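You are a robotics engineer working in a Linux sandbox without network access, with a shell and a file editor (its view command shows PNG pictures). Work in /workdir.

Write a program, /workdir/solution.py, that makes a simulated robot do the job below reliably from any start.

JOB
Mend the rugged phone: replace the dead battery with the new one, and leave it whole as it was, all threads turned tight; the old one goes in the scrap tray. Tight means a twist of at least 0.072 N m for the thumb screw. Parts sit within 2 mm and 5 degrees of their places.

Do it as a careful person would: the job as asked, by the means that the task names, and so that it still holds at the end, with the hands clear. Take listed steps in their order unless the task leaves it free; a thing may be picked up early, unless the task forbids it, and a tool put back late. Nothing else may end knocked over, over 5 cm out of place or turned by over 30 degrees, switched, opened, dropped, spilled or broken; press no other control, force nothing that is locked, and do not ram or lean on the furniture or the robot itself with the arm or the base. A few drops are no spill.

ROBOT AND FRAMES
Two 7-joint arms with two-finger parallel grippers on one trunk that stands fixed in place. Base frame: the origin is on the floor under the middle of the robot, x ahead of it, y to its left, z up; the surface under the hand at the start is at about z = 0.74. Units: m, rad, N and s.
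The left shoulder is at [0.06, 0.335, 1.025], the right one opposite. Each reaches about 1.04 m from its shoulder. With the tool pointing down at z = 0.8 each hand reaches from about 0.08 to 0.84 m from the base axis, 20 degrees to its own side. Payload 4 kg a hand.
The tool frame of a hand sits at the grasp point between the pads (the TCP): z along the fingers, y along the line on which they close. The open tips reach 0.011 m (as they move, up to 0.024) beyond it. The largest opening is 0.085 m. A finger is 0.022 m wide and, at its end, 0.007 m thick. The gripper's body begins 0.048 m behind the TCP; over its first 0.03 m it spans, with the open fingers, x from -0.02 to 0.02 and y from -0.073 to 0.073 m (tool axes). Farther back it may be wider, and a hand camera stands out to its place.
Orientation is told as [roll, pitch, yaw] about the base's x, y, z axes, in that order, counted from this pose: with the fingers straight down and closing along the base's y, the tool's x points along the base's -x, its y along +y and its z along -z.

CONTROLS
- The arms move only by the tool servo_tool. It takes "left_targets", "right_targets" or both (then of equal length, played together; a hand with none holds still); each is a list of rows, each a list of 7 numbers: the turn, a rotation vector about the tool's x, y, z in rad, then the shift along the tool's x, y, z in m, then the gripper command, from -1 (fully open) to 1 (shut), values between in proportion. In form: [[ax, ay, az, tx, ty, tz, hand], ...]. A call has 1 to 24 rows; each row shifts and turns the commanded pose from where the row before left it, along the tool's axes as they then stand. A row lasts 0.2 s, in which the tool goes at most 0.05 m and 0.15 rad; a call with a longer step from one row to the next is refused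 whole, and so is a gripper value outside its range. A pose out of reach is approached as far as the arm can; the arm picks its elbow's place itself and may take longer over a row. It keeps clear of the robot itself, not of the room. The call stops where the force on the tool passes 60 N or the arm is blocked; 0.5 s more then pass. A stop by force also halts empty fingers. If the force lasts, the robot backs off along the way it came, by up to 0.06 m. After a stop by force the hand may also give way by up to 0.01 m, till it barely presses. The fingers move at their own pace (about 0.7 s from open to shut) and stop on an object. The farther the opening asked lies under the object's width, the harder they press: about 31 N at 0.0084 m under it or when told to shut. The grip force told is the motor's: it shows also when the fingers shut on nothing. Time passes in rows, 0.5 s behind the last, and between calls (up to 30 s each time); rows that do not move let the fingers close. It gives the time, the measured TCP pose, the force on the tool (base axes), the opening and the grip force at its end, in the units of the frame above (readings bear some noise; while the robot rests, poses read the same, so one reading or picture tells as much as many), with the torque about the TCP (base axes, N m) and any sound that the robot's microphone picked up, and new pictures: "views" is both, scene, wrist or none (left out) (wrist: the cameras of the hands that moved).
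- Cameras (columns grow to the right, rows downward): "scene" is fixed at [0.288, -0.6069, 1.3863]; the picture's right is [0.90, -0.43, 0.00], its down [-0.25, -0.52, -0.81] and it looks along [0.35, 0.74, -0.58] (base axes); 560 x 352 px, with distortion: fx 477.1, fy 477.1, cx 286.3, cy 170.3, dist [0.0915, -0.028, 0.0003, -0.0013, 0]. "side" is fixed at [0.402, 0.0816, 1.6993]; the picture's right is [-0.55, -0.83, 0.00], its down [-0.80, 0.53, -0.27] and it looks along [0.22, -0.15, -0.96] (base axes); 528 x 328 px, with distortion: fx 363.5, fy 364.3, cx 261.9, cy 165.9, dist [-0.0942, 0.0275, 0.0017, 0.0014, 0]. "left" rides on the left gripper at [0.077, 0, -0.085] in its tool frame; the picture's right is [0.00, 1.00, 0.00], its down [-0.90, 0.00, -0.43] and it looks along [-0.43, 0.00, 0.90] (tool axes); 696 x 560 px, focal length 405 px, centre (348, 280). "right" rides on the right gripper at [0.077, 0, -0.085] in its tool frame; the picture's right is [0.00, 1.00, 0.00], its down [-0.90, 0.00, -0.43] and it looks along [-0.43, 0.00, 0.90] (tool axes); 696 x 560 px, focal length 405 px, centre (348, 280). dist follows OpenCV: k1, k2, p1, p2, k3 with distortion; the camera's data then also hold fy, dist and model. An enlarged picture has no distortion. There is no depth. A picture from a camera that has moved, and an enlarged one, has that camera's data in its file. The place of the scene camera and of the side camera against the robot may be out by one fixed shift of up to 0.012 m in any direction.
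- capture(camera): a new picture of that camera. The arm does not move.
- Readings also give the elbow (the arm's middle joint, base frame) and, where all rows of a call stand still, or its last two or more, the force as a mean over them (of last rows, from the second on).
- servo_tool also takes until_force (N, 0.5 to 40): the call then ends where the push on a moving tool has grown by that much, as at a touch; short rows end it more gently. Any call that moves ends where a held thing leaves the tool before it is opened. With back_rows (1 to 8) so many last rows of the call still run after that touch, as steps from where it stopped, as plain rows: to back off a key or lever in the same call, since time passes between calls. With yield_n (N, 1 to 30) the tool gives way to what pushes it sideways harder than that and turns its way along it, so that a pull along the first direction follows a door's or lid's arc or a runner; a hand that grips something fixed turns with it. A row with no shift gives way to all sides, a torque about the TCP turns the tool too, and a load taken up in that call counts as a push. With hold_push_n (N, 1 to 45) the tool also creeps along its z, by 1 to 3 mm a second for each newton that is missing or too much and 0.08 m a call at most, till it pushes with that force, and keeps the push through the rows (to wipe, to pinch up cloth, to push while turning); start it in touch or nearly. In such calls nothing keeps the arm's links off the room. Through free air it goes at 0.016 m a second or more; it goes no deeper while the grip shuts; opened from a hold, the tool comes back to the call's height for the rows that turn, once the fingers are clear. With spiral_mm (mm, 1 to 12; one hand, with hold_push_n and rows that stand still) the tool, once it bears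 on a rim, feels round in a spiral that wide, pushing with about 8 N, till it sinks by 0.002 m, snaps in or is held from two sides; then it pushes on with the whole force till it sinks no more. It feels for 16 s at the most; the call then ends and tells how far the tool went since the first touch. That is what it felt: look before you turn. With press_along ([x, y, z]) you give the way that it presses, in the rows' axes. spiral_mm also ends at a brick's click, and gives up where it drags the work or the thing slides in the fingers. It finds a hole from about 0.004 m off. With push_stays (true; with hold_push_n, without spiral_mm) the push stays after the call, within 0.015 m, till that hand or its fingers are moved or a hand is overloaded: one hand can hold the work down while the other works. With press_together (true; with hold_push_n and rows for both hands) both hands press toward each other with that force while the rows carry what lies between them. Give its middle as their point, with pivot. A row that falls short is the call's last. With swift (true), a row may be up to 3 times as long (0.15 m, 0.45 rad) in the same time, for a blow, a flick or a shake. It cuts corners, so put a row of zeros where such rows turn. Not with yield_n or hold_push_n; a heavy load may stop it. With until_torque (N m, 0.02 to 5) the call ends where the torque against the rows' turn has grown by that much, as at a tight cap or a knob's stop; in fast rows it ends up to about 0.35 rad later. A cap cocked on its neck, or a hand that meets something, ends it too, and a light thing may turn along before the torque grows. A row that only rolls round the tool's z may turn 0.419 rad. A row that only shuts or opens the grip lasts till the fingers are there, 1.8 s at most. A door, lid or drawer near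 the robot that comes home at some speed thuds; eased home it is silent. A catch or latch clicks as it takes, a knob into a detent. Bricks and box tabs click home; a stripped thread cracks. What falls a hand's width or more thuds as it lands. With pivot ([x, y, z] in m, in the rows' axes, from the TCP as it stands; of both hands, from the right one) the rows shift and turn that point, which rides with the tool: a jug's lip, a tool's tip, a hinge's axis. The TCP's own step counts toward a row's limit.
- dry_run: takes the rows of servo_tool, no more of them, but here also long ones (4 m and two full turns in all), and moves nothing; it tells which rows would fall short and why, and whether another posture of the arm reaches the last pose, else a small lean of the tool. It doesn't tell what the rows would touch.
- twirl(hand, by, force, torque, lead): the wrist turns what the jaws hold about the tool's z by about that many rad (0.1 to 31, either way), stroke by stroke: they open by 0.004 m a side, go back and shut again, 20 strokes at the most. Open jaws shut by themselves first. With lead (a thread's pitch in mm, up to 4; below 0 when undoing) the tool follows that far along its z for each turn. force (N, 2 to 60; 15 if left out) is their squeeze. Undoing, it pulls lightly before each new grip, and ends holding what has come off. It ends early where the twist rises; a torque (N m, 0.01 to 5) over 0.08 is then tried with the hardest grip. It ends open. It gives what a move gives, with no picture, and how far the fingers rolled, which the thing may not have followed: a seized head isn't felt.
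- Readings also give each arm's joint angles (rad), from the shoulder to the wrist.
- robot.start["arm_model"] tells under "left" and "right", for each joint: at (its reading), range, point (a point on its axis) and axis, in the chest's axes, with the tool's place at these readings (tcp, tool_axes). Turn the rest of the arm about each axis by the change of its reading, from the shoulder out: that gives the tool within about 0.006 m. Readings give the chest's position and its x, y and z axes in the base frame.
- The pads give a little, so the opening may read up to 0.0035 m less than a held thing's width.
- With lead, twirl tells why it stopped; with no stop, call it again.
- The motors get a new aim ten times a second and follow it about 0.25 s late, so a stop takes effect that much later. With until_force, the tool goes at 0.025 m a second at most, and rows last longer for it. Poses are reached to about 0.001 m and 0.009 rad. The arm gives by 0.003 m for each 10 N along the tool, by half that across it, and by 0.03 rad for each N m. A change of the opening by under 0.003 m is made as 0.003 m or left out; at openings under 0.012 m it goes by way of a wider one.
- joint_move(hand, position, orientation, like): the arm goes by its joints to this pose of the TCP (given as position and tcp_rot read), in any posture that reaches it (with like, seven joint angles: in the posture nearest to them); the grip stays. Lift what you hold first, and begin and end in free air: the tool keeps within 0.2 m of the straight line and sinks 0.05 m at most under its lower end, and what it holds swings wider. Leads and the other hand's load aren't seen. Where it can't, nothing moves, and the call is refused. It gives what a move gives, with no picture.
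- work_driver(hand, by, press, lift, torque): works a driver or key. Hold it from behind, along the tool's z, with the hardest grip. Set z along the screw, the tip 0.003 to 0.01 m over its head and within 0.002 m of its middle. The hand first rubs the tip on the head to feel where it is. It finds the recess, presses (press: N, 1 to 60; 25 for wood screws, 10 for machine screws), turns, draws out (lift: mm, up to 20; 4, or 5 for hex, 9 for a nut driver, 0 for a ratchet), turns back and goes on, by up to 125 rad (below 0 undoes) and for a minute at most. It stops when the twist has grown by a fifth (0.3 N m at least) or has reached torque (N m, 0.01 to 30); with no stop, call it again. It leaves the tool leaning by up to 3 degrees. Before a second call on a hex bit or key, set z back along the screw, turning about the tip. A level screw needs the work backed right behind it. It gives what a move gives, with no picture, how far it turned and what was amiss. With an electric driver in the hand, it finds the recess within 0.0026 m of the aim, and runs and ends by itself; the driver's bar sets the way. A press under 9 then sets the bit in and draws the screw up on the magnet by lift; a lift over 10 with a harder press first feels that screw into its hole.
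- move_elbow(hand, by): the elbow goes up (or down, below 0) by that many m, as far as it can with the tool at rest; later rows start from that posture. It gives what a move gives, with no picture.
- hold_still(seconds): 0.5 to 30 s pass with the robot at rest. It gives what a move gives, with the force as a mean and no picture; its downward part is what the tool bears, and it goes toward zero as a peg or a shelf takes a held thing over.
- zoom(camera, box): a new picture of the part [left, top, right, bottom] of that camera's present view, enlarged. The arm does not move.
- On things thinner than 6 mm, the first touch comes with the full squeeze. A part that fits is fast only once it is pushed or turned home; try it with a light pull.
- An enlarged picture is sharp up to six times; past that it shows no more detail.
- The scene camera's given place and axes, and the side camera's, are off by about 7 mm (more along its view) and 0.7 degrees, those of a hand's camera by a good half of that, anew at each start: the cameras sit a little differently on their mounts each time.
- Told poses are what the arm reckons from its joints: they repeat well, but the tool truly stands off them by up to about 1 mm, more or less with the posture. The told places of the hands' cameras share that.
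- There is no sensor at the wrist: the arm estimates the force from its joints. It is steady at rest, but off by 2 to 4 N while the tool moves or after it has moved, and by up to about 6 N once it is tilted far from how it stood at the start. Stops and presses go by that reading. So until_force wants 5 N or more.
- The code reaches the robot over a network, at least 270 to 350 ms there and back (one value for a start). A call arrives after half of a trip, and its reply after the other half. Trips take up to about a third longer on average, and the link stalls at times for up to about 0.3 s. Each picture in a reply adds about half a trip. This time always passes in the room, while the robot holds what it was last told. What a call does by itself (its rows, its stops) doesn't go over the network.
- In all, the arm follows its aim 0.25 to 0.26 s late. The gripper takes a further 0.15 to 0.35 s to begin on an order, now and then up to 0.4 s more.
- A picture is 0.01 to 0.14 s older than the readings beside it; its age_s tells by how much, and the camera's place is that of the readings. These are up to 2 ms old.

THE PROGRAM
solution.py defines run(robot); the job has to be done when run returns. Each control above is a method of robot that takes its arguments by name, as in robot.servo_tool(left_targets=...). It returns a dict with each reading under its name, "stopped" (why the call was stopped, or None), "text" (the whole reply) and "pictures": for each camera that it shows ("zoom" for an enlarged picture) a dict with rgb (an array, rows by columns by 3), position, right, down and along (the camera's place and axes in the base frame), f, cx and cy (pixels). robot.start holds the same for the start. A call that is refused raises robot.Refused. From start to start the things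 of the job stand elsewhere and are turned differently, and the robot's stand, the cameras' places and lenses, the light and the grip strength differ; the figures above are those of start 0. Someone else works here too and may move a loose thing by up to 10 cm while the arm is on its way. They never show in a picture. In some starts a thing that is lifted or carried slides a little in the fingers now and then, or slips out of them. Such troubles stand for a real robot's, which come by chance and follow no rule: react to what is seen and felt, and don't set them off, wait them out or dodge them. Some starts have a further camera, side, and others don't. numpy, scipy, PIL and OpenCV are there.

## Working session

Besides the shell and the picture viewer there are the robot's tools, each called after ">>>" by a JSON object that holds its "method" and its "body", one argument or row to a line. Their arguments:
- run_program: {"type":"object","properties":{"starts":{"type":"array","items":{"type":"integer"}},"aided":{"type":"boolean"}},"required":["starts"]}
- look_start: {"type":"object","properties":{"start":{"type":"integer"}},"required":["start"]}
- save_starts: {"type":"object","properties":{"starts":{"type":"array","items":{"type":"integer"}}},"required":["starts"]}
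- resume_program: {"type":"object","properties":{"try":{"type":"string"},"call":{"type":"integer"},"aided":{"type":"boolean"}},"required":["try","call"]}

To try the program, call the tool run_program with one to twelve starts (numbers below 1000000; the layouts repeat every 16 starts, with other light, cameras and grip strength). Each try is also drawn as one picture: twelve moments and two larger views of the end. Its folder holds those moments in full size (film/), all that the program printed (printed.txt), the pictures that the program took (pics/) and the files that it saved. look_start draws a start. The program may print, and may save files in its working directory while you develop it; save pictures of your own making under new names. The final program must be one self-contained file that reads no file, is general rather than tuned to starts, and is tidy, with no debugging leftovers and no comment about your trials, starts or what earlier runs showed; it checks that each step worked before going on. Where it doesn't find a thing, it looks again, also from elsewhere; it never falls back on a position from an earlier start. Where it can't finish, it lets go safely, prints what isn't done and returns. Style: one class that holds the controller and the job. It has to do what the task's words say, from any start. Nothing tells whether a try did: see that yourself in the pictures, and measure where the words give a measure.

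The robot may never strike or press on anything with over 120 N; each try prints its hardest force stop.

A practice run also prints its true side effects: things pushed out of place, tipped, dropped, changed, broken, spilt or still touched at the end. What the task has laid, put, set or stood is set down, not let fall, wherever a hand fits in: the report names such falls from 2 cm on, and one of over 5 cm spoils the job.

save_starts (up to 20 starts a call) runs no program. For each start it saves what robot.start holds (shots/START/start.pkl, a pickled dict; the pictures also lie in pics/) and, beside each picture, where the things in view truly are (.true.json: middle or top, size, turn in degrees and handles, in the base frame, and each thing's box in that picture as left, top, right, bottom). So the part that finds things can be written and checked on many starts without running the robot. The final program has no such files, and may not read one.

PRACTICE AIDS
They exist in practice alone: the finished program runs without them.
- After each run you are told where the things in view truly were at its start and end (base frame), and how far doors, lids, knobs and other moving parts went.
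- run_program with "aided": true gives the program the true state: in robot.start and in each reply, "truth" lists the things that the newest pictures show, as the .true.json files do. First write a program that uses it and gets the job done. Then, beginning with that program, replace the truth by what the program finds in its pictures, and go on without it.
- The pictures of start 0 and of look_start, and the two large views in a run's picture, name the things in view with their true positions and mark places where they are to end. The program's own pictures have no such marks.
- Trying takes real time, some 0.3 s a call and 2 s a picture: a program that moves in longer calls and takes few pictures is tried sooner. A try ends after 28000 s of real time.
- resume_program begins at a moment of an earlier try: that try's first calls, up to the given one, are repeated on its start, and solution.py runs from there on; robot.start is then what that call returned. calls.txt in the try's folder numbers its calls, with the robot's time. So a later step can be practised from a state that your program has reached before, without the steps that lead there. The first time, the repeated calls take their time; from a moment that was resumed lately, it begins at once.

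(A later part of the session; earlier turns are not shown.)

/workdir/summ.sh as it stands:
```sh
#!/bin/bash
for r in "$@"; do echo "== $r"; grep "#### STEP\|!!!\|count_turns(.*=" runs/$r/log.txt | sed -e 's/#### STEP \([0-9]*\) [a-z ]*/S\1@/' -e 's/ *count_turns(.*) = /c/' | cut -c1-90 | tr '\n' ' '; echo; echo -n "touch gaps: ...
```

>>> {"method": "run_program", "body": {
  "starts": [7,2],
  "aided": true
}}

```text
start 7: the program ran to its end; ended at 935 s after 347 calls; force stops 0; side effects: none; picture: runs/035_start7/film.png
truly, at the start (base frame, m): new battery middle [0.595, -0.185, 0.753], turned -121.0 degrees; back cover middle [0.619, -0.02, 0.769], turned -90.0 degrees; thumb screw middle [0.56, -0.02, 0.775], turned -90.0 degrees; thumb screw middle [0.678, -0.02, 0.775], turned -90.0 degrees; fix scrap top [0.618, 0.17, 0.744], turned -90.0 degrees; scrap tray middle [0.618, 0.17, 0.755], turned -90.0 degrees; rugged phone middle [0.628, -0.02, 0.762], turned -90.0 degrees
truly, at the end (base frame, m): new battery middle [0.612, -0.02, 0.76], turned -91.0 degrees; back cover middle [0.62, -0.02, 0.769], turned -91.0 degrees; thumb screw middle [0.56, -0.019, 0.775], turned -46.0 degrees; thumb screw middle [0.678, -0.02, 0.775], turned -41.0 degrees; dead battery middle [0.626, 0.172, 0.747], turned -138.0 degrees; fix scrap top [0.618, 0.17, 0.744], turned -90.0 degrees; rugged phone middle [0.628, -0.02, 0.762], turned -91.0 degrees; scrap tray middle [0.618, 0.17, 0.755], turned -90.0 degrees
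ALL DONE

start 2: the program ran to its end; ended at 575 s after 212 calls; force stops 0; side effects: none; picture: runs/035_start2/film.png
truly, at the start (base frame, m): new battery middle [0.735, -0.181, 0.747], turned -58.0 degrees; back cover middle [0.669, 0.03, 0.769], turned -90.0 degrees; thumb screw middle [0.61, 0.03, 0.775], turned -90.0 degrees; thumb screw middle [0.728, 0.03, 0.775], turned -90.0 degrees; fix scrap top [0.668, 0.22, 0.744], turned -90.0 degrees; scrap tray middle [0.668, 0.22, 0.755], turned -90.0 degrees; rugged phone middle [0.678, 0.03, 0.762], turned -90.0 degrees
truly, at the end (base frame, m): new battery middle [0.735, -0.181, 0.747], turned -58.0 degrees; back cover middle [0.494, -0.141, 0.745], turned -90.0 degrees; battery connector middle [0.679, -0.127, 0.748], turned -90.0 degrees; battery bracket middle [0.662, -0.201, 0.747], turned -90.0 degrees; thumb screw middle [0.435, -0.14, 0.751], turned -16.0 degrees; thumb screw middle [0.553, -0.141, 0.751], turned 12.0 degrees; dead battery middle [0.677, 0.222, 0.747], turned -138.0 degrees; fix scrap top [0.668, 0.22, 0.744], turned -90.0 degrees; rugged phone middle [0.678, 0.012, 0.769], turned -89.0 degrees; scrap tray middle [0.668, 0.22, 0.755], turned -90.0 degrees
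528.0 Trouble: the open phone was not seen in its jig.
538.2 Trouble: the open phone was not seen in its jig.
548.6 Trouble: the open phone was not seen in its jig.
558.7 Trouble: the open phone was not seen in its jig.
568.9 Trouble: the open phone was not seen in its jig.
FAILED put in the new battery
```

```bash
cd /workdir && wc -l job.py && ./summ.sh 035_start2 | head -60 && ls runs/035_start2
```

```text
948 job.py
== 035_start2
S0@0.0 S1@39.3 c0.0000 c5.0337 S2@225.1 c0.0000 c5.1426 S3@335.0 S4@370.6 S5@419.8 S6@455.7 S7@510.0 !!! Trouble: the open phone was not seen in its jig. !!! Trouble: the open phone was not seen in its jig. !!! Trouble: the open phone was not seen in its jig. !!! Trouble: the open phone was not seen in its jig. !!! Trouble: the open phone was not seen in its jig. 
touch gaps: | S3 6.4 0.2 | S4 1.1 0.2 -0.3 | S5 3.1 0.4 | S6 0.4 -0.2 | S7 
offsets: -0.2 0.2 -0.1 0.5 
heard: pop'] heard: pop'] heard: snap'] heard: pop'] 
calls.txt
ck_0.pkl
ck_1.pkl
ck_2.pkl
ck_3.pkl
ck_4.pkl
ck_5.pkl
ck_6.pkl
film
film.png
log.txt
pics
printed.txt
solution.py
```

```bash
cd /workdir && sed -n 1,420p job.py
```

```text
"""Replace the battery of a rugged phone that lies in a jig.

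The right hand does the work and looks with its own camera; the left hand holds the phone
down while the clips are pulled. The two thumb screws stay standing in the cover.

A hand's stance is (x, y, z, yaw, lean, roll): the point between its shut fingertips, its heading
(the way its camera looks), and how far its wrist is tipped toward that heading and sideways.
A part's frame lies in the middle of its top face. The phone's frame lies in the middle of
the bay, level with the rim, with x toward the phone's lenses.
"""
from collections import namedtuple

import cv2
import numpy as np
from scipy.optimize import least_squares
from scipy.spatial.transform import Rotation

PI = np.pi
View = namedtuple('View', 'rgb camera focal centre')
Part = namedtuple('Part', 'name size colour outline marks seat turn depth entry')


class Trouble(Exception):
    """A step has not worked."""


# ---------------------------------------------------------------------------- geometry

def frame(x=0.0, y=0.0, z=0.0, yaw=0.0, pitch=0.0, roll=0.0):
    pose = np.eye(4)
    pose[:3, :3] = Rotation.from_euler('xyz', [roll, pitch, yaw]).as_matrix()
    pose[:3, 3] = x, y, z
    return pose


def placed(pose, points):
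    return np.asarray(points, float) @ pose[:3, :3].T + pose[:3, 3]


def heading(pose):
    return np.arctan2(pose[1, 0], pose[0, 0])


def tilt(pose):
    return np.arccos(min(1.0, pose[2, 2]))


def nearest_angle(angle, near, period=2 * PI):
    return angle - period * np.round((angle - near) / period)


def stance_at(point, yaw, lean=0.0):
    return np.array([*point, yaw, lean, 0.0])


def stance_of(pose, near_yaw):
    roll, lean, yaw = Rotation.from_matrix(pose[:3, :3]).as_euler('xyz')
    return np.array([*pose[:3, 3], nearest_angle(yaw, near_yaw), lean, roll])


def up(height, normal=(0, 0, 1)):
    """The change of a stance that lifts it by a height, upright or along a normal."""
    return np.r_[height * np.array(normal), 0.0, 0.0, 0.0]


# ---------------------------------------------------------------------------- the robot

TIP = 0.024                         # from the TCP to the shut fingertips
TOOL = frame(z=TIP, pitch=PI)       # the tool's frame in the hand's frame
SHOULDER = np.array([0.06, -0.335, 1.025])
WRIST, REACH = 0.3335, 0.716        # fingertips to wrist; right shoulder to wrist at the most
CAMERA = frame(-0.077, 0, 0.109, PI / 2, 0, PI - 0.4454)   # right, down and along, in the hand's frame
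WIDE = 0.085
LEFT_REST = stance_at((0.38, 0.28, 1.03), 2.1)
RESTING, HOLDING = [0.2, 0.1, 0, 1.8, 0, 1.3, 0.8], [0.35, 0.85, 0, 2.1, 0.6, -0.95, -0.1]   # left joints, elbow in


def tip_rise(opening, lean=0.0):
    """How far the fingers' lowest corner stands above the stance's point."""
    rise = np.interp(opening, [0.016, 0.03, 0.045, 0.055, 0.065, 0.075, 0.085],
                     [0.0, 0.0007, 0.0026, 0.0043, 0.0066, 0.0096, 0.0133])
    return rise * np.cos(lean) - 0.011 * abs(np.sin(lean))


def stretch(stance):
    return np.linalg.norm(placed(frame(*stance), [0, 0, WRIST]) - SHOULDER)


def bearing(point):
    return np.arctan2(point[1] - SHOULDER[1], point[0] - SHOULDER[0])


def within_reach(point, yaw):
    """The most upright stance at a point that the right arm reaches."""
    side = -1 if np.cos(yaw - bearing(point)) > 0 else 1
    stances = [stance_at(point, yaw, side * lean) for lean in np.arange(0, 0.7, 0.02)]
    return next((s for s in stances if stretch(s) <= REACH), min(stances, key=stretch))


def drawn_in(stance):
    """A stance, pulled level toward the right shoulder as far as the arm's reach needs."""
    wrist = placed(frame(*stance), [0, 0, WRIST]) - SHOULDER
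    excess = max(0.0, 1 - np.sqrt(REACH ** 2 - wrist[2] ** 2) / np.linalg.norm(wrist[:2]))
    return stance - np.r_[excess * wrist[:2], 0, 0, 0, 0]


def roll_range(point):
    """The headings between which the right wrist rolls freely over a point."""
    return bearing(point) - 5.75, bearing(point) - 0.15


def line(start, goal, step, turn=0.14):
    """Stances from start (left out) to goal, at most a step and a turn apart."""
    change = goal - start
    count = max((np.linalg.norm(change[:3]) + TIP * np.linalg.norm(change[4:])) / step, np.linalg.norm(change[3:]) / turn)
    return list(np.linspace(start, goal, int(count) + 2)[1:])


def stroke_on(axis):
    """The stances of one stroke round an upright screw, by rising heading; the tips end at axis."""
    strokes = []
    for lean in (0, 0.2, 0.25, 0.3, 0.35, 0.4, 0.45):
        aside = 0.005 if lean else 0.0
        stances = [stance_at(axis - [aside * np.cos(yaw), aside * np.sin(yaw), tip_rise(HEAD, lean)], yaw, lean)
                   for yaw in np.arange(*roll_range(axis), 0.147 if lean else 0.399)]
        strokes.append([stance for stance in stances if stretch(stance + up(0.004)) <= REACH])
        if len(strokes[-1]) >= 15:
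            break
    return max(strokes, key=len)


# ---------------------------------------------------------------------------- the things

def box_edge(x, z, length, width, tone):
    """Rows of point, outward normal and tone: the mix of R, G and B that falls outward."""
    rows = []
    for nx, ny, half, run in ((1, 0, length, width), (-1, 0, length, width),
                              (0, 1, width, length), (0, -1, width, length)):
        for t in np.linspace(0.0012 - run / 2, run / 2 - 0.0012, int(run / 0.002) + 1):
            rows.append([x + nx * half / 2 - ny * t, ny * half / 2 + nx * t, z, nx, ny, 0, *tone])
    return np.array(rows)


def ring_edge(x, z, radius, tone):
    return np.array([[x + radius * np.cos(a), radius * np.sin(a), z, np.cos(a), np.sin(a), 0, *tone]
                     for a in np.arange(20) * PI / 10])


SCREW_X, HEAD, HEAD_HEIGHT, PITCH = 0.0591, 0.016, 0.009, 0.0007
THREAD, TURNS = 0.0035, 6.2         # how far a freed screw stands out; the turns that free it, with some to spare
TIGHT = 0.1                         # the twist at which a screw is taken to be tight
CARRY = 0.019                       # of the fingertips over the phone's rim, with a part in the hand
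MAT_Z, TABLE_Z = -0.0255, -0.0295   # below the phone's rim
NOMINAL_RIM = 0.769
LEVEL = 0.06                        # the tilt up to which a part counts as lying flat
STRIPES = np.vstack([box_edge(0.011 * i, 0.0008, 0.004, 0.04, (-1, 0, 0)) for i in range(-3, 4)])
OPEN_PHONE = np.vstack([ring_edge(SCREW_X, 0, 0.0025, (0, 0, -1)), ring_edge(-SCREW_X, 0, 0.0025, (0, 0, -1)),
                        box_edge(0, 0, 0.1068, 0.0468, (0, 0, -1))])
BRACKET_EDGE = box_edge(0, 0, 0.0118, 0.0539, (0.7, 0.3, 0))
CONNECTOR_EDGE = box_edge(0, 0, 0.0359, 0.0149, (1, -0.3, -0.7))
COVER_EDGE = np.vstack([STRIPES, box_edge(0, 0, 0.134, 0.058, (1, 0, -1))])
NEW_LABEL = box_edge(-0.0173, 0.0002, 0.0105, 0.0355, (1, 0, 0))
DEAD_LABEL = box_edge(-0.0173, 0.0002, 0.0105, 0.0355, (1, -1, 0))

# marks: the edges that show best; seat: x and z in the phone's frame; turn: the hand's heading against the
# part's; depth: of the fingertips below the top face; entry: the height over the seat where it can first catch.
COVER = Part('cover', (0.134, 0.058, 0.0109), 'orange', COVER_EDGE, COVER_EDGE, (0, 0.0053), -PI, 0.0045, 0.0063)
BRACKET = Part('bracket', (0.012, 0.054, 0.005), 'white', BRACKET_EDGE, BRACKET_EDGE,
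               (-0.012, -0.0005), -1.5 * PI, 0.0042, 0.0058)
CONNECTOR = Part('connector', (0.036, 0.015, 0.008), 'warm', CONNECTOR_EDGE, CONNECTOR_EDGE,
                 (0.0281, -0.0005), -PI, 0.0043, 0.004)
NEW_BATTERY = Part('new battery', (0.054, 0.045, 0.007), 'green',
                   np.vstack([NEW_LABEL, box_edge(0, 0, 0.054, 0.045, (-0.3, 1, -0.5))]), NEW_LABEL,
                   (-0.008, -0.0056), -0.5 * PI, 0.0045, 0.013)
DEAD_BATTERY = NEW_BATTERY._replace(
    name='dead battery', colour='grey', marks=DEAD_LABEL,
    outline=np.vstack([DEAD_LABEL, DEAD_LABEL, box_edge(0, 0, 0.054, 0.045, (-0.7, 0, -0.3))]))
TRAY = Part('scrap tray', (0.11, 0.13, 0.026), 'red', *[None] * 6)
MAT = Part('mat', (0.216, 0.216, 0.004), 'blue', *[None] * 6)
CLIPS = (BRACKET.name, CONNECTOR.name)
SEARCH = 0.00065 * np.array([(0, 0), (0, -1), (0, 1), (-1, 0), (1, 0), (-1, -1), (1, 1), (1, -1), (-1, 1), (0, 0),
                             (0, -2), (0, 2), (-2, 0), (2, 0), (-1, -2), (1, 2), (1, -2), (-1, 2)])


# ---------------------------------------------------------------------------- seeing

def project(view, points):
    local = (points - view.camera[:3, 3]) @ view.camera[:3, :3]
    return view.centre + view.focal * local[..., :2] / np.maximum(local[..., 2:], 1e-3)


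def sample(image, pixels, outside=0):
    pixels = np.clip(pixels, -1e4, 1e4).astype(np.float32)
    return cv2.remap(image, pixels[..., 0], pixels[..., 1], cv2.INTER_LINEAR, borderValue=outside)


def ground_grid(centre, half, z, step=0.002):
    offsets = np.arange(-half, half + step / 2, step)
    x, y = np.meshgrid(centre[0] + offsets, centre[1] + offsets, indexing='ij')
    return np.stack([x, y, np.full_like(x, z)], -1)


def colour_map(rgb, colour):
    """1 where the picture has the colour, -1 where it has another, 0 where it is too dark to tell."""
    r, g, b = cv2.GaussianBlur(rgb, (0, 0), 1.0).transpose(2, 0, 1)
    value = np.maximum(np.maximum(r, g), b)
    light = np.percentile(value[::8, ::8], 75)
    mask = {'orange': (g < 0.82 * r) & (b < 0.62 * r) & (g - b > 0.14 * r),
            'warm': (g < 0.88 * r) & (b < 0.8 * r) & (g - b > 0.04 * r),
            'grey': (np.minimum(r, b) > 0.78 * value) & (value < 0.72 * light),
            'red': (g < 0.62 * r) & (g - b < 0.12 * r),
            'green': (g > 1.2 * r) & (g > 1.08 * b),
            'blue': (b > 1.15 * g) & (b > 1.5 * r),
            'white': (b > 0.88 * r) & (r > 0.72 * b) & (r > 0.7 * light),
            'table': (r > 0.85 * g) & (g > 0.8 * r) & (b < g) & (b > 0.6 * g) & (g > 0.45 * light)}[colour]
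    return np.where(mask & (value > 0.2 * light), 1, np.where(value > 0.4 * light, -1, 0)).astype(np.float32)


def inside(points, pose, length, width):
    local = (points - pose[:3, 3]) @ pose[:3, :3]
    return (abs(local[..., 0]) <= length / 2) & (abs(local[..., 1]) <= width / 2)


def spot(view, part, centre, half, z, count=1):
    """The best matches of a part's coloured top at height z, as (score, pose)."""
    length, width = part.size[:2]
    grid = ground_grid(centre, half + length / 2, z)
    colours = sample(colour_map(view.rgb, part.colour), project(view, grid))
    stencil = ground_grid((0, 0), 0.002 * np.ceil(np.hypot(length, width) / 0.004 + 6), 0)
    yaws = np.arange(-15, 15) * PI / 30
    scores = []
    for yaw in yaws:
        core = inside(stencil, frame(yaw=yaw), length, width).astype(np.float32)
        band = inside(stencil, frame(yaw=yaw), length + 0.02, width + 0.02) - core
        scores.append(cv2.filter2D(colours, -1, core / core.sum(), borderType=cv2.BORDER_CONSTANT)
                      - cv2.filter2D(colours.clip(0), -1, band / band.sum(), borderType=cv2.BORDER_CONSTANT))
    scores = np.array(scores)
    matches = []
    for _ in range(count):
        k, i, j = np.unravel_index(scores.argmax(), scores.shape)
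        matches.append((scores[k, i, j], frame(*grid[i, j], yaws[k])))
        scores[:, np.linalg.norm(grid - grid[i, j], axis=-1) < max(length, width) / 2] = -1
    return matches


def image_normals(view, outline, pose):
    points, outward = placed(pose, outline[:, :3]), outline[:, 3:6] @ pose[:3, :3].T
    pixels = project(view, points)
    along = project(view, points + 1e-4 * np.cross(pose[:3, 2], outward)) - pixels
    normals = along[:, ::-1] * [1, -1] / np.linalg.norm(along, axis=1, keepdims=True)
    return pixels, normals * np.sign(((project(view, points + 1e-4 * outward) - pixels) * normals).sum(1))[:, None]


def snap(view, outline, pose, span, turn=0.06):
    """Shifts and turns a pose in its own plane to where the outline meets the most edges."""
    soft = cv2.GaussianBlur(view.rgb, (0, 0), 1.2)
    shifts = ground_grid((0, 0), span, 0, 0.0008).reshape(-1, 1, 3)
    best = []
    for yaw in np.linspace(-turn, turn, 2 * int(np.ceil(turn / 0.03)) + 1):
        turned = pose @ frame(yaw=yaw)
        normals = image_normals(view, outline, turned)[1]
        pixels = project(view, placed(turned, outline[:, :3] + shifts))
        fall = ((sample(soft, pixels - 1.5 * normals) - sample(soft, pixels + 1.5 * normals)) * outline[:, 6:]).sum(-1)
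        score = (fall / (abs(fall) + 20)).mean(1)
        best.append((score.max(), turned @ frame(*shifts[score.argmax(), 0])))
    return max(best, key=lambda match: match[0])[1]


def find_edges(view, outline, pose, reach):
    """For each outline point: the edge near it in the picture, its normal, and whether it is clear."""
    pixels, normals = image_normals(view, outline, pose)
    steps = np.arange(-reach - 1.5, reach + 1.6, 0.5)
    line = pixels[:, None] + steps[:, None] * normals[:, None]
    profile = sum(sample(view.rgb, line + side * normals[:, None, ::-1] * [1, -1]) for side in (-1, 0, 1)) / 3
    profile = (profile * outline[:, None, 6:]).sum(-1)
    fall = profile[:, :-4] - profile[:, 4:]
    rows, peak = np.arange(len(fall)), fall[:, 1:-1].argmax(1) + 1
    before, top, after = fall[rows, peak - 1], fall[rows, peak], fall[rows, peak + 1]
    offset = steps[peak + 2] + 0.25 * np.clip((before - after) / np.minimum(before - 2 * top + after, -1e-6), -2, 2)
    in_view = (pixels > 8).all(1) & (pixels < np.array(view.rgb.shape[1::-1]) - 8).all(1)
    return pixels + offset[:, None] * normals, normals, in_view & (top > 7) & (top >= before) & (top >= after)


def misfit(view, outline, pose, edges):
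    pixels, normals, clear = edges
    return ((project(view, placed(pose, outline[:, :3])) - pixels) * normals).sum(1)[clear]


FLAT = np.array([3e-3, 3e-3, 1e-6, 0.1, 1e-5, 1e-5])
LYING = np.array([5e-3, 5e-3, 5e-3, 0.1, 1e-5, 1e-5])
FREE = np.array([5e-3, 5e-3, 5e-3, 0.1, 0.1, 0.1])


def fit(view, outline, start, slack):
    """The pose that lays an outline on its edges, and the share of the outline that then agrees."""
    change = np.zeros(6)
    for reach in (3.5, 2.5, 2):
        edges = find_edges(view, outline, start @ frame(*change * slack), reach)
        change = least_squares(lambda c: np.r_[misfit(view, outline, start @ frame(*c * slack), edges), 0.5 * c],
                               change, loss='cauchy', f_scale=0.5, max_nfev=25).x
    pose = start @ frame(*change * slack)
    return pose, (abs(misfit(view, outline, pose, edges)) < 1).sum() / len(outline)


def match(view, part, rough):
    """Fits a part from a rough pose: lying flat, unless a tilt explains the picture clearly better."""
    level = frame(*rough[:3, 3], heading(rough))
    flat = fit(view, part.outline, snap(view, part.outline, level, 0.005), LYING)
    starts = [flat[0], snap(view, part.outline, rough, 0.003, 0)]
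    if 0.3 < flat[1] < 0.8:
        starts += [snap(view, part.outline, flat[0] @ frame(0, 0, 0, 0, *slope), 0.004, 0.03)
                   for slope in ((0.35, 0), (-0.35, 0), (0, 0.35), (0, -0.35))]
    tilted = max((fit(view, part.outline, start, FREE) for start in starts), key=lambda found: found[1])
    return tilted if tilted[1] > flat[1] + 0.1 else flat


def recognise(view, part, near, half):
    """Finds a part at the height of a pose and up to a distance from it; gives its pose, or None."""
    found = [match(view, part, near)]
    for score, patch in spot(view, part, near[:3, 3], half, near[2, 3], count=3):
        if score > 0.25 and max(share for _, share in found) < 0.9:
            yaw = nearest_angle(heading(patch), heading(near), PI)
            found += [match(view, part, frame(*patch[:3, 3], yaw + way))
                      for way in ((0,) if part.marks is part.outline else np.arange(4) * PI / 2)]
    pose, share = max(found, key=lambda fitted: fitted[1])
    return pose if share > 0.6 else None


def slide_along(view, marks, pose, direction):
    """How far a part lies off a pose in one direction, by the edges that face that way; None if unseen."""
    marks = marks[marks[:, 3:6] @ pose[:3, :3].T @ direction > 0.9]
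    shifts = np.arange(-0.0045, 0.0045, 0.00005)
    points = placed(pose, marks[:, :3]) + shifts[:, None, None] * direction
    soft = cv2.GaussianBlur(view.rgb, (0, 0), 1.0)
    inner, outer = (sample(soft, project(view, points + side * direction)) for side in (-0.0004, 0.0004))
    fall = ((inner - outer) * marks[:, 6:]).sum(-1).mean(1)
    return shifts[fall.argmax()] if fall.max() > 8 else None


def free_spots(view, centre, half, z, size, colour, count):
    """Separate places of a given size where nothing lies; those of the colour and near the centre first."""
    grid = ground_grid(centre, half, z)
    pixels = project(view, grid)
    soft = cv2.GaussianBlur(np.log(view.rgb + 20), (0, 0), 1.5)
    slope = np.hypot(*np.gradient(soft, axis=(0, 1))).max(-1).astype(np.float32)
    ground = np.maximum(colour_map(view.rgb, 'blue'), colour_map(view.rgb, 'table'))
    taken = (sample(slope, pixels, 1) > 0.03) | (sample(ground, pixels) < 0.5)
    other = sample(colour_map(view.rgb, colour), pixels) < 0.5
    window = (int(size[1] / 0.002), int(size[0] / 0.002))
    cost = (cv2.blur(30 * taken + 0.3 * other, window, borderType=cv2.BORDER_REPLICATE)
            + np.linalg.norm(grid[..., :2] - centre[:2], axis=-1))
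    spots = []
    for _ in range(count):
        spots.append(grid[np.unravel_index(cost.argmin(), cost.shape)])
        cost[(abs(grid - spots[-1])[..., :2] < 0.85 * np.array(size)).all(-1)] = np.inf
    return spots


def corrected(view, fix):
    return view._replace(camera=view.camera @ frame(*fix))


def calibrate(views, poses, z):
    """The hand camera's mounting error and the cover's pose, from views of its stripes at height z."""
    scale = np.array([1e-3] * 3 + [3e-3] * 3 + [1e-3, 1e-3, 3e-3, 1e-4])
    edges = [find_edges(view, STRIPES, pose, 2) for view, pose in zip(views, poses)]

    def unpack(unknowns):
        values = unknowns * scale
        outline = STRIPES + np.pad(STRIPES[:, 3:6] * values[9], ((0, 0), (0, 6)))
        return values[:6], frame(*poses[-1][:2, 3] + values[6:8], z, heading(poses[-1]) + values[8]), outline

    def errors(unknowns):
        fix, cover, outline = unpack(unknowns)
        return [misfit(corrected(view, fix), outline, cover, found) for view, found in zip(views, edges)]

    solved = least_squares(lambda unknowns: np.concatenate(errors(unknowns) + [0.1 * unknowns[:6]]),
                           np.zeros(10), loss='soft_l1', f_scale=0.3).x
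    return *unpack(solved)[:2], max(np.median(abs(error)) for error in errors(solved))


# ---------------------------------------------------------------------------- the job

class Mender:
    """The controller and the job."""

    def __init__(self, robot):
        self.robot, self.reply = robot, robot.start
        self.opening = {'left': WIDE, 'right': WIDE}
        self.stance, self.aim = {}, {}
        for hand in self.opening:
            self.follow(hand)
        self.camera_fix = np.zeros(6)
        self.phone = frame(0.64, -0.05, NOMINAL_RIM)
        self.places = {}            # where each thing was last seen or put
        self.spots = []             # free places to put things down
        self.load = None            # the part in the right hand
        self.held = None            # its pose in the hand's frame
        self.holding_phone = False
        self.undone = {1: 0.0, -1: 0.0}   # turns, for the far and the near screw
        self.head_top = {}          # of each screw when it is tight
        self.snapped = False

    # ------------------------------------------------------------------------ moving

    def hand_pose(self, hand='right'):
        roll, pitch, yaw = self.reply[hand + '_tcp_rot']
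        return frame(*self.reply[hand + '_position'], yaw, pitch, roll) @ frame(z=-TIP)

    def follow(self, hand):
        """Goes on from where the hand really is."""
        pose = self.hand_pose(hand)
        self.aim[hand] = pose @ TOOL
        self.stance[hand] = stance_of(pose, np.mean(roll_range(pose[:3, 3])) if hand == 'right' else 1.0)

    def play(self, steps, hand='right', **options):
        """Runs (stance, opening) pairs as rows; tells whether the arm got through them all."""
        for first in range(0, len(steps), 24):
            batch, rows = steps[first:first + 24], []
            path = np.array([self.stance[hand]] + [stance for stance, _ in batch])
```

```bash
cd /workdir && sed -n 420,948p job.py | head -290
```

```text
            path = np.array([self.stance[hand]] + [stance for stance, _ in batch])
            for stance, opening in batch:
                change = np.linalg.inv(self.aim[hand]) @ frame(*stance) @ TOOL
                row = np.r_[Rotation.from_matrix(change[:3, :3]).as_rotvec(), change[:3, 3]]
                row = np.where(abs(row) < [3e-4] * 3 + [1e-4] * 3, 0, row.round(4))
                change[:3, :3], change[:3, 3] = Rotation.from_rotvec(row[:3]).as_matrix(), row[3:]
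                self.aim[hand] = self.aim[hand] @ change
                rows.append([*row.tolist(), float(np.clip(1 - 2 * opening / WIDE, -1, 1))])
            self.stance[hand], self.opening[hand] = batch[-1]
            self.reply = self.robot.servo_tool(**{hand + '_targets': rows}, **options)
            self.snapped |= any(text.startswith('heard') and 'snap' in text for text in self.reply['text'].splitlines())
            stopped = self.reply['stopped'] or ('out of reach' if 'out of reach' in self.reply['text'] else '')
            if stopped:
                self.follow(hand)
            if "row's line" in stopped:
                way = np.linspace(path[:-1], path[1:], 200).reshape(-1, 6)
                self.stance[hand] = way[np.linalg.norm((way - self.stance[hand]) * np.repeat([1, 0.2], 3), axis=1).argmin()]
                self.aim[hand] = frame(*self.stance[hand]) @ TOOL
            if self.load and ('left the tool' in stopped or self.reply['right_width'] < self.opening['right'] + 0.004):
                self.lose_load()
            if stopped:
                return False
        return True

    def trim(self, share):
        """Lets the next rows make up for a share of the right hand's level error."""
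        self.aim['right'][:2, 3] += share * (self.reply['right_position'] - self.aim['right'][:3, 3])[:2]

    def move(self, *path, hand='right', opening=None, step=0.04, turn=0.14, **options):
        """Goes through stances in straight lines, and comes to rest at each."""
        opening = self.opening[hand] if opening is None else opening
        stances = []
        for start, goal in zip((self.stance[hand], *path), path):
            if abs(goal - start).max() > 1e-4 or goal is path[-1]:
                stances += line(start, goal, step, turn) + [goal]
        if hand == 'right':
            stances = [drawn_in(stance) for stance in stances]
        return self.play([(stance, opening) for stance in stances], hand, **options)

    def travel(self, goal, opening=None, exact=True):
        """Takes the right hand to a stance by a way that clears the things on the table."""
        clear = self.phone[2, 3] + (CARRY if self.load else 0.035)
        here = self.stance['right']
        path = [here + up(max(0, clear - here[2])), goal + up(max(0, clear - goal[2])), goal]
        pace = {} if self.load else dict(step=0.05, turn=0.42, swift=True)
        if not self.move(*path, opening=opening, **pace) and (exact or self.reply['stopped']):
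            raise Trouble('the right hand did not get through: ' + (self.reply['stopped'] or 'out of reach'))
        self.aim['right'][:3, 3] += 0.4 * (self.reply['right_position'] - self.aim['right'][:3, 3])

    def swing_left(self, stance, posture):
        """Takes the left hand to a stance by its joints, into a given posture."""
        self.reply = self.robot.joint_move(hand='left', position=(frame(*stance) @ TOOL)[:3, 3].tolist(),
                                           orientation=[0.0, float(stance[4]), float(stance[3])], like=posture)
        self.follow('left')
        if self.reply['stopped']:
            raise Trouble('the left hand did not get through: ' + self.reply['stopped'])

    def rise(self, height, step=0.004, hand='right'):
        return self.move(self.stance[hand] + up(height), hand=hand, step=step)

    def grip(self, opening, hand='right'):
        self.play([(self.stance[hand], opening)], hand)
        return self.reply[hand + '_width']

    def touch(self, target, normal=(0, 0, 1), hand='right'):
        """Lowers the hand onto something that should stop it at a point; gives how high above that it ends."""
        gap = np.inf
        for _ in range(4):
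            here = self.stance[hand]
            goal = here + up((target - here[:3]) @ normal - 0.009, normal)
            free = self.play([(stance, self.opening[hand]) for stance in line(here, goal, 0.0018)], hand, until_force=6)
            before, gap = gap, (self.hand_pose(hand)[:3, 3] - target) @ normal
            if free or gap < 0.001 or gap > before - 0.0004:
                break
        return gap

    def feel(self, point, yaw=-PI, push=False):
        """The height at which the shut fingertips meet something near a point."""
        stance = within_reach(point + [0, 0, 0.012], yaw) + up(-0.012)
        stance[:3] -= 0.008 * np.sign(stance[4]) * frame(yaw=yaw)[:3, 0] + [0, 0, tip_rise(0, stance[4])]
        self.travel(stance + up(0.007), 0.0)
        self.touch(stance[:3])
        if push:
            self.push()
        height = point[2] + self.hand_pose()[2, 3] - stance[2]
        self.rise(0.01)
        return height

    def push(self):
        """Pushes down firmly on what the right hand touches, and eases off again."""
        self.move(self.stance['right'] + up(-0.02), step=0.002, until_force=32)
        self.rise(self.hand_pose()[2, 3] - self.stance['right'][2])

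    # ------------------------------------------------------------------------ looking

    def picture(self):
        shot = self.robot.capture(camera='right')['pictures']['right']
        return corrected(View(np.asarray(shot['rgb'], np.float32), self.hand_pose() @ CAMERA, shot['f'],
                              np.array([shot['cx'], shot['cy']]) - 0.5), self.camera_fix)

    def look(self, point, yaw, height=0.15):
        """A picture of a point, from the empty right hand's camera at a height above it."""
        hand = point + placed(frame(yaw=yaw), CAMERA[:3, 2] * height / CAMERA[2, 2] - CAMERA[:3, 3])
        hand[2] = max(hand[2], self.phone[2, 3] + 0.015)
        self.travel(stance_at(hand, yaw), WIDE, exact=False)
        return self.picture()

    def sweep(self, centre, z):
        """Wide views of a place and then of its surroundings, each with the point that it is aimed at."""
        for dx, dy in ((0, 0), (-0.05, -0.15), (-0.05, 0.15), (-0.2, -0.05), (-0.15, -0.3), (-0.2, 0.2)):
            point = np.array([centre[0] + dx, centre[1] + dy, z])
            yield self.look(point, bearing(point) - 0.4, 0.3), point

    def grasp_yaw(self, pose, turn):
        low, high = roll_range(pose[:3, 3])
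        return nearest_angle(heading(pose) + turn, np.clip(turn, low + PI / 2, high - PI / 2), PI)

    def measure(self, part, guess):
        """A close look at a part near where it should be; gives its pose, or None."""
        view = self.look(guess[:3, 3], self.grasp_yaw(guess, part.turn))
        pose, share = fit(view, part.marks, snap(view, part.marks, guess, 0.004), FLAT)
        return pose if share > 0.85 else recognise(view, part, guess, 0.05)

    def seek(self, part, centre):
        """Seeks a part on the table and on the phone."""
        self.free_phone()
        rim = self.phone[2, 3]
        for view, point in self.sweep(centre, rim + MAT_Z):
            for around, half, z in ((point, 0.2, rim + MAT_Z + part.size[2]), (self.phone[:3, 3], 0.12, rim + 0.004)):
                rough = recognise(view, part, frame(*around[:2], z, heading(self.phone)), half)
                if rough is not None and abs(rough[2, 3] - z) < 0.025 and rough[0, 3] < self.phone[0, 3] + 0.14:
                    pose = self.measure(part, rough)
                    if pose is not None:
                        return pose
        raise Trouble(f'the {part.name} was not found')

    def find(self, part):
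        """A part's pose, by a close look where it was last or else by a search."""
        guess = self.places[part.name]
        pose = None if np.isnan(guess[2, 3]) else self.measure(part, guess)
        self.places[part.name] = self.seek(part, guess[:3, 3]) if pose is None else pose
        return self.places[part.name]

    def place_of(self, part):
        """Where a part was last seen or put; one that has been lost is sought."""
        return self.find(part) if np.isnan(self.places[part.name][2, 3]) else self.places[part.name]

    def find_area(self, area, z):
        """The pose of the mat or the tray, from a view that is aimed at it."""
        guess = self.places.get(area.name, self.phone)
        for view, point in self.sweep(guess[:3, 3], z):
            score, pose = spot(view, area, point, 0.25, z)[0]
            if score > 0.25 and np.linalg.norm(pose[:2, 3] - point[:2]) > 0.04:
                point = pose[:3, 3]
                score, pose = spot(self.look(point, bearing(point) - 0.4, 0.3), area, point, 0.1, z)[0]
            if score > 0.35:
                self.places[area.name] = pose
                return pose
        raise Trouble(f'the {area.name} was not found')

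    def choose_spots(self, part):
        """Looks for free places for a part: on the mat, or for the cover on the table before it."""
        centre, size, colour = self.places[MAT.name][:3, 3], (0.07, 0.07), 'blue'
        if part is COVER:
            centre, size, colour = centre + [-0.19, 0.04, TABLE_Z - MAT_Z], (0.16, 0.11), 'table'
        view = self.look(centre, bearing(centre) - 0.4, 0.26)
        self.spots = free_spots(view, centre, 0.17, centre[2], size, colour, 3)

    def measure_phone(self, yaw):
        """Measures the open phone by its bay and its screw holes; gives the picture."""
        for turn in (0, 0.4, -0.4):
            view = self.look(self.phone[:3, 3], yaw + turn)
            pose, share = fit(view, OPEN_PHONE, snap(view, OPEN_PHONE, self.phone, 0.002, 0.03), FLAT)
            if share > 0.45:
                self.phone = pose
                return view
        raise Trouble('the open phone was not seen in its jig')

    def seat_of(self, part):
        return self.phone @ frame(part.seat[0], 0, part.seat[1])

    def in_seat(self, part, pose, within=0.003):
        return np.linalg.norm(pose[:3, 3] - self.seat_of(part)[:3, 3]) < within and tilt(pose) < 2 * LEVEL

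    def on_phone(self, pose):
        return inside(pose[:3, 3], self.phone, 0.2, 0.11)

    def load_offset(self):
        """How far the held part lies off its assumed place along the hand's x; None if it isn't seen."""
        hand = self.hand_pose()
        return slide_along(self.picture(), self.load.marks, hand @ self.held, hand[:3, 0])

    # ------------------------------------------------------------------------ handling

    def take(self, part, pose, turn, aside=0.0):
        """Grips a part and lifts it a little; tells whether the fingers got hold of it."""
        yaw, rim = self.grasp_yaw(pose, turn), self.phone[2, 3]
        width = part.size[1] if abs(np.cos(turn)) > 0.5 else part.size[0]
        opening, seated, flat, lean = width + 0.009, self.in_seat(part, pose), tilt(pose) < LEVEL, 0.0
        if flat or seated:
            pose = frame(*pose[:2, 3], (self.seat_of(part) if seated else pose)[2, 3], heading(pose))
            lean = max((within_reach([*place[:2, 3], rim + 0.02], yaw)[4] for place in (pose, self.seat_of(part))), key=abs)
        grasp = frame(yaw=yaw - heading(pose)) @ frame(aside, pitch=lean)
        top, normal = stance_of(pose @ grasp, yaw), pose[:3, 2]
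        ready = top + up(0.007 - tip_rise(opening, lean), normal)
        above = max(0.0, rim + 0.006 - pose[2, 3] - 0.007) + (0.0 if flat else 0.02)
        self.travel(ready + up(above), opening)
        if above < 0.002 or self.move(ready, step=0.005, until_force=8) or self.stance['right'][2] < ready[2] + 0.002:
            gap = self.touch(top[:3] - (part.size[2] + tip_rise(opening, lean)) * normal, normal)
            if flat and not seated and abs(gap) < 0.004:
                sight = placed(frame(yaw=self.grasp_yaw(pose, part.turn)), CAMERA[:3, 2])
                pose[:3, 3] += sight * gap / sight[2]
                top, gap = stance_of(pose @ grasp, yaw), 0.0
            depth = min(part.depth, part.size[2] - gap - 0.0007)
            if depth > 0.0025:
                self.move(top + up(-depth - tip_rise(width, lean), normal), step=0.002)
                if abs(self.grip(width - 0.009) - width) < 0.003:
                    self.lift(part, pose, grasp)
                    return True
                self.grip(opening)
        self.rise(0.012)
        return False

    def lift(self, part, pose, grasp):
        """Notes how a gripped part sits in the hand, lifts it clear and, if it lay tilted, holds it level."""
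        x, _, z = placed(np.linalg.inv(self.hand_pose()), pose[:3, 3])
        self.load, self.held = part, np.linalg.inv(grasp)
        self.held[:3, 3] = x, 0, z
        self.held[0, 3] += self.load_offset() or 0.0
        if not self.rise(0.008, 0.002):
            self.release()
            raise Trouble(f'the {part.name} did not come along')
        if tilt(pose) > LEVEL:
            self.rise(max(0.0, self.phone[2, 3] + CARRY - self.stance['right'][2]), 0.01)
            self.move(stance_at(self.stance['right'][:3], self.stance['right'][3]))

    def shift(self, part):
        """Takes a part by whichever sides can be gripped, and lays it on a free place."""
        turns = [part.turn] if part is COVER else [part.turn, part.turn + PI / 2]
        if not any(self.take(part, self.find(part), turn, aside) for aside in (0, 0.008, -0.008) for turn in turns):
            raise Trouble(f'the {part.name} could not be gripped')
        self.put_down()

    def fetch(self, part):
        """Takes a part by its proper sides; one that lies badly is first moved to a free place."""
        pose = self.find(part)
        for _ in range(3):
            if tilt(pose) < LEVEL:
                if self.take(part, pose, part.turn):
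                    if not self.on_phone(pose):
                        self.spots = [pose[:3, 3] - [0, 0, part.size[2]]] + self.spots
                    return
                missed, pose = pose, self.find(part)
                if np.linalg.norm(pose[:2, 3] - missed[:2, 3]) > 0.003:
                    continue
            self.choose_spots(part)
            self.shift(part)
            pose = self.find(part)
        raise Trouble(f'the {part.name} could not be gripped')

    def stance_for(self, pose):
        """The stance that brings the held part to a pose."""
        return stance_of(pose @ np.linalg.inv(self.held), -PI + 0.4)

    def carry_over(self, stance):
        self.travel(stance + up(self.phone[2, 3] + CARRY - stance[2]))

    def lose_load(self):
        part, self.load = self.load, None
        self.places[part.name] = frame(*self.hand_pose()[:2, 3], np.nan)
        raise Trouble(f'the {part.name} slipped out of the fingers')

    def release(self):
        if self.load:
            self.places[self.load.name], self.load = self.hand_pose() @ self.held, None
        self.grip(min(WIDE, self.reply['right_width'] + 0.008))
        self.rise(0.012)

    def put_down(self):
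        """Sets the held part down on the first of the chosen places that proves to be free."""
        for point in self.spots:
            stance = self.stance_for(frame(*point[:2], point[2] + self.load.size[2], heading(self.phone)))
            stance[3] = nearest_angle(stance[3], self.stance['right'][3], PI if self.on_phone(self.hand_pose()) else 2 * PI)
            self.carry_over(stance)
            self.move(stance + up(0.014))
            if self.touch(stance[:3]) < 0.0055:
                break
        self.release()

    def insert(self, part):
```

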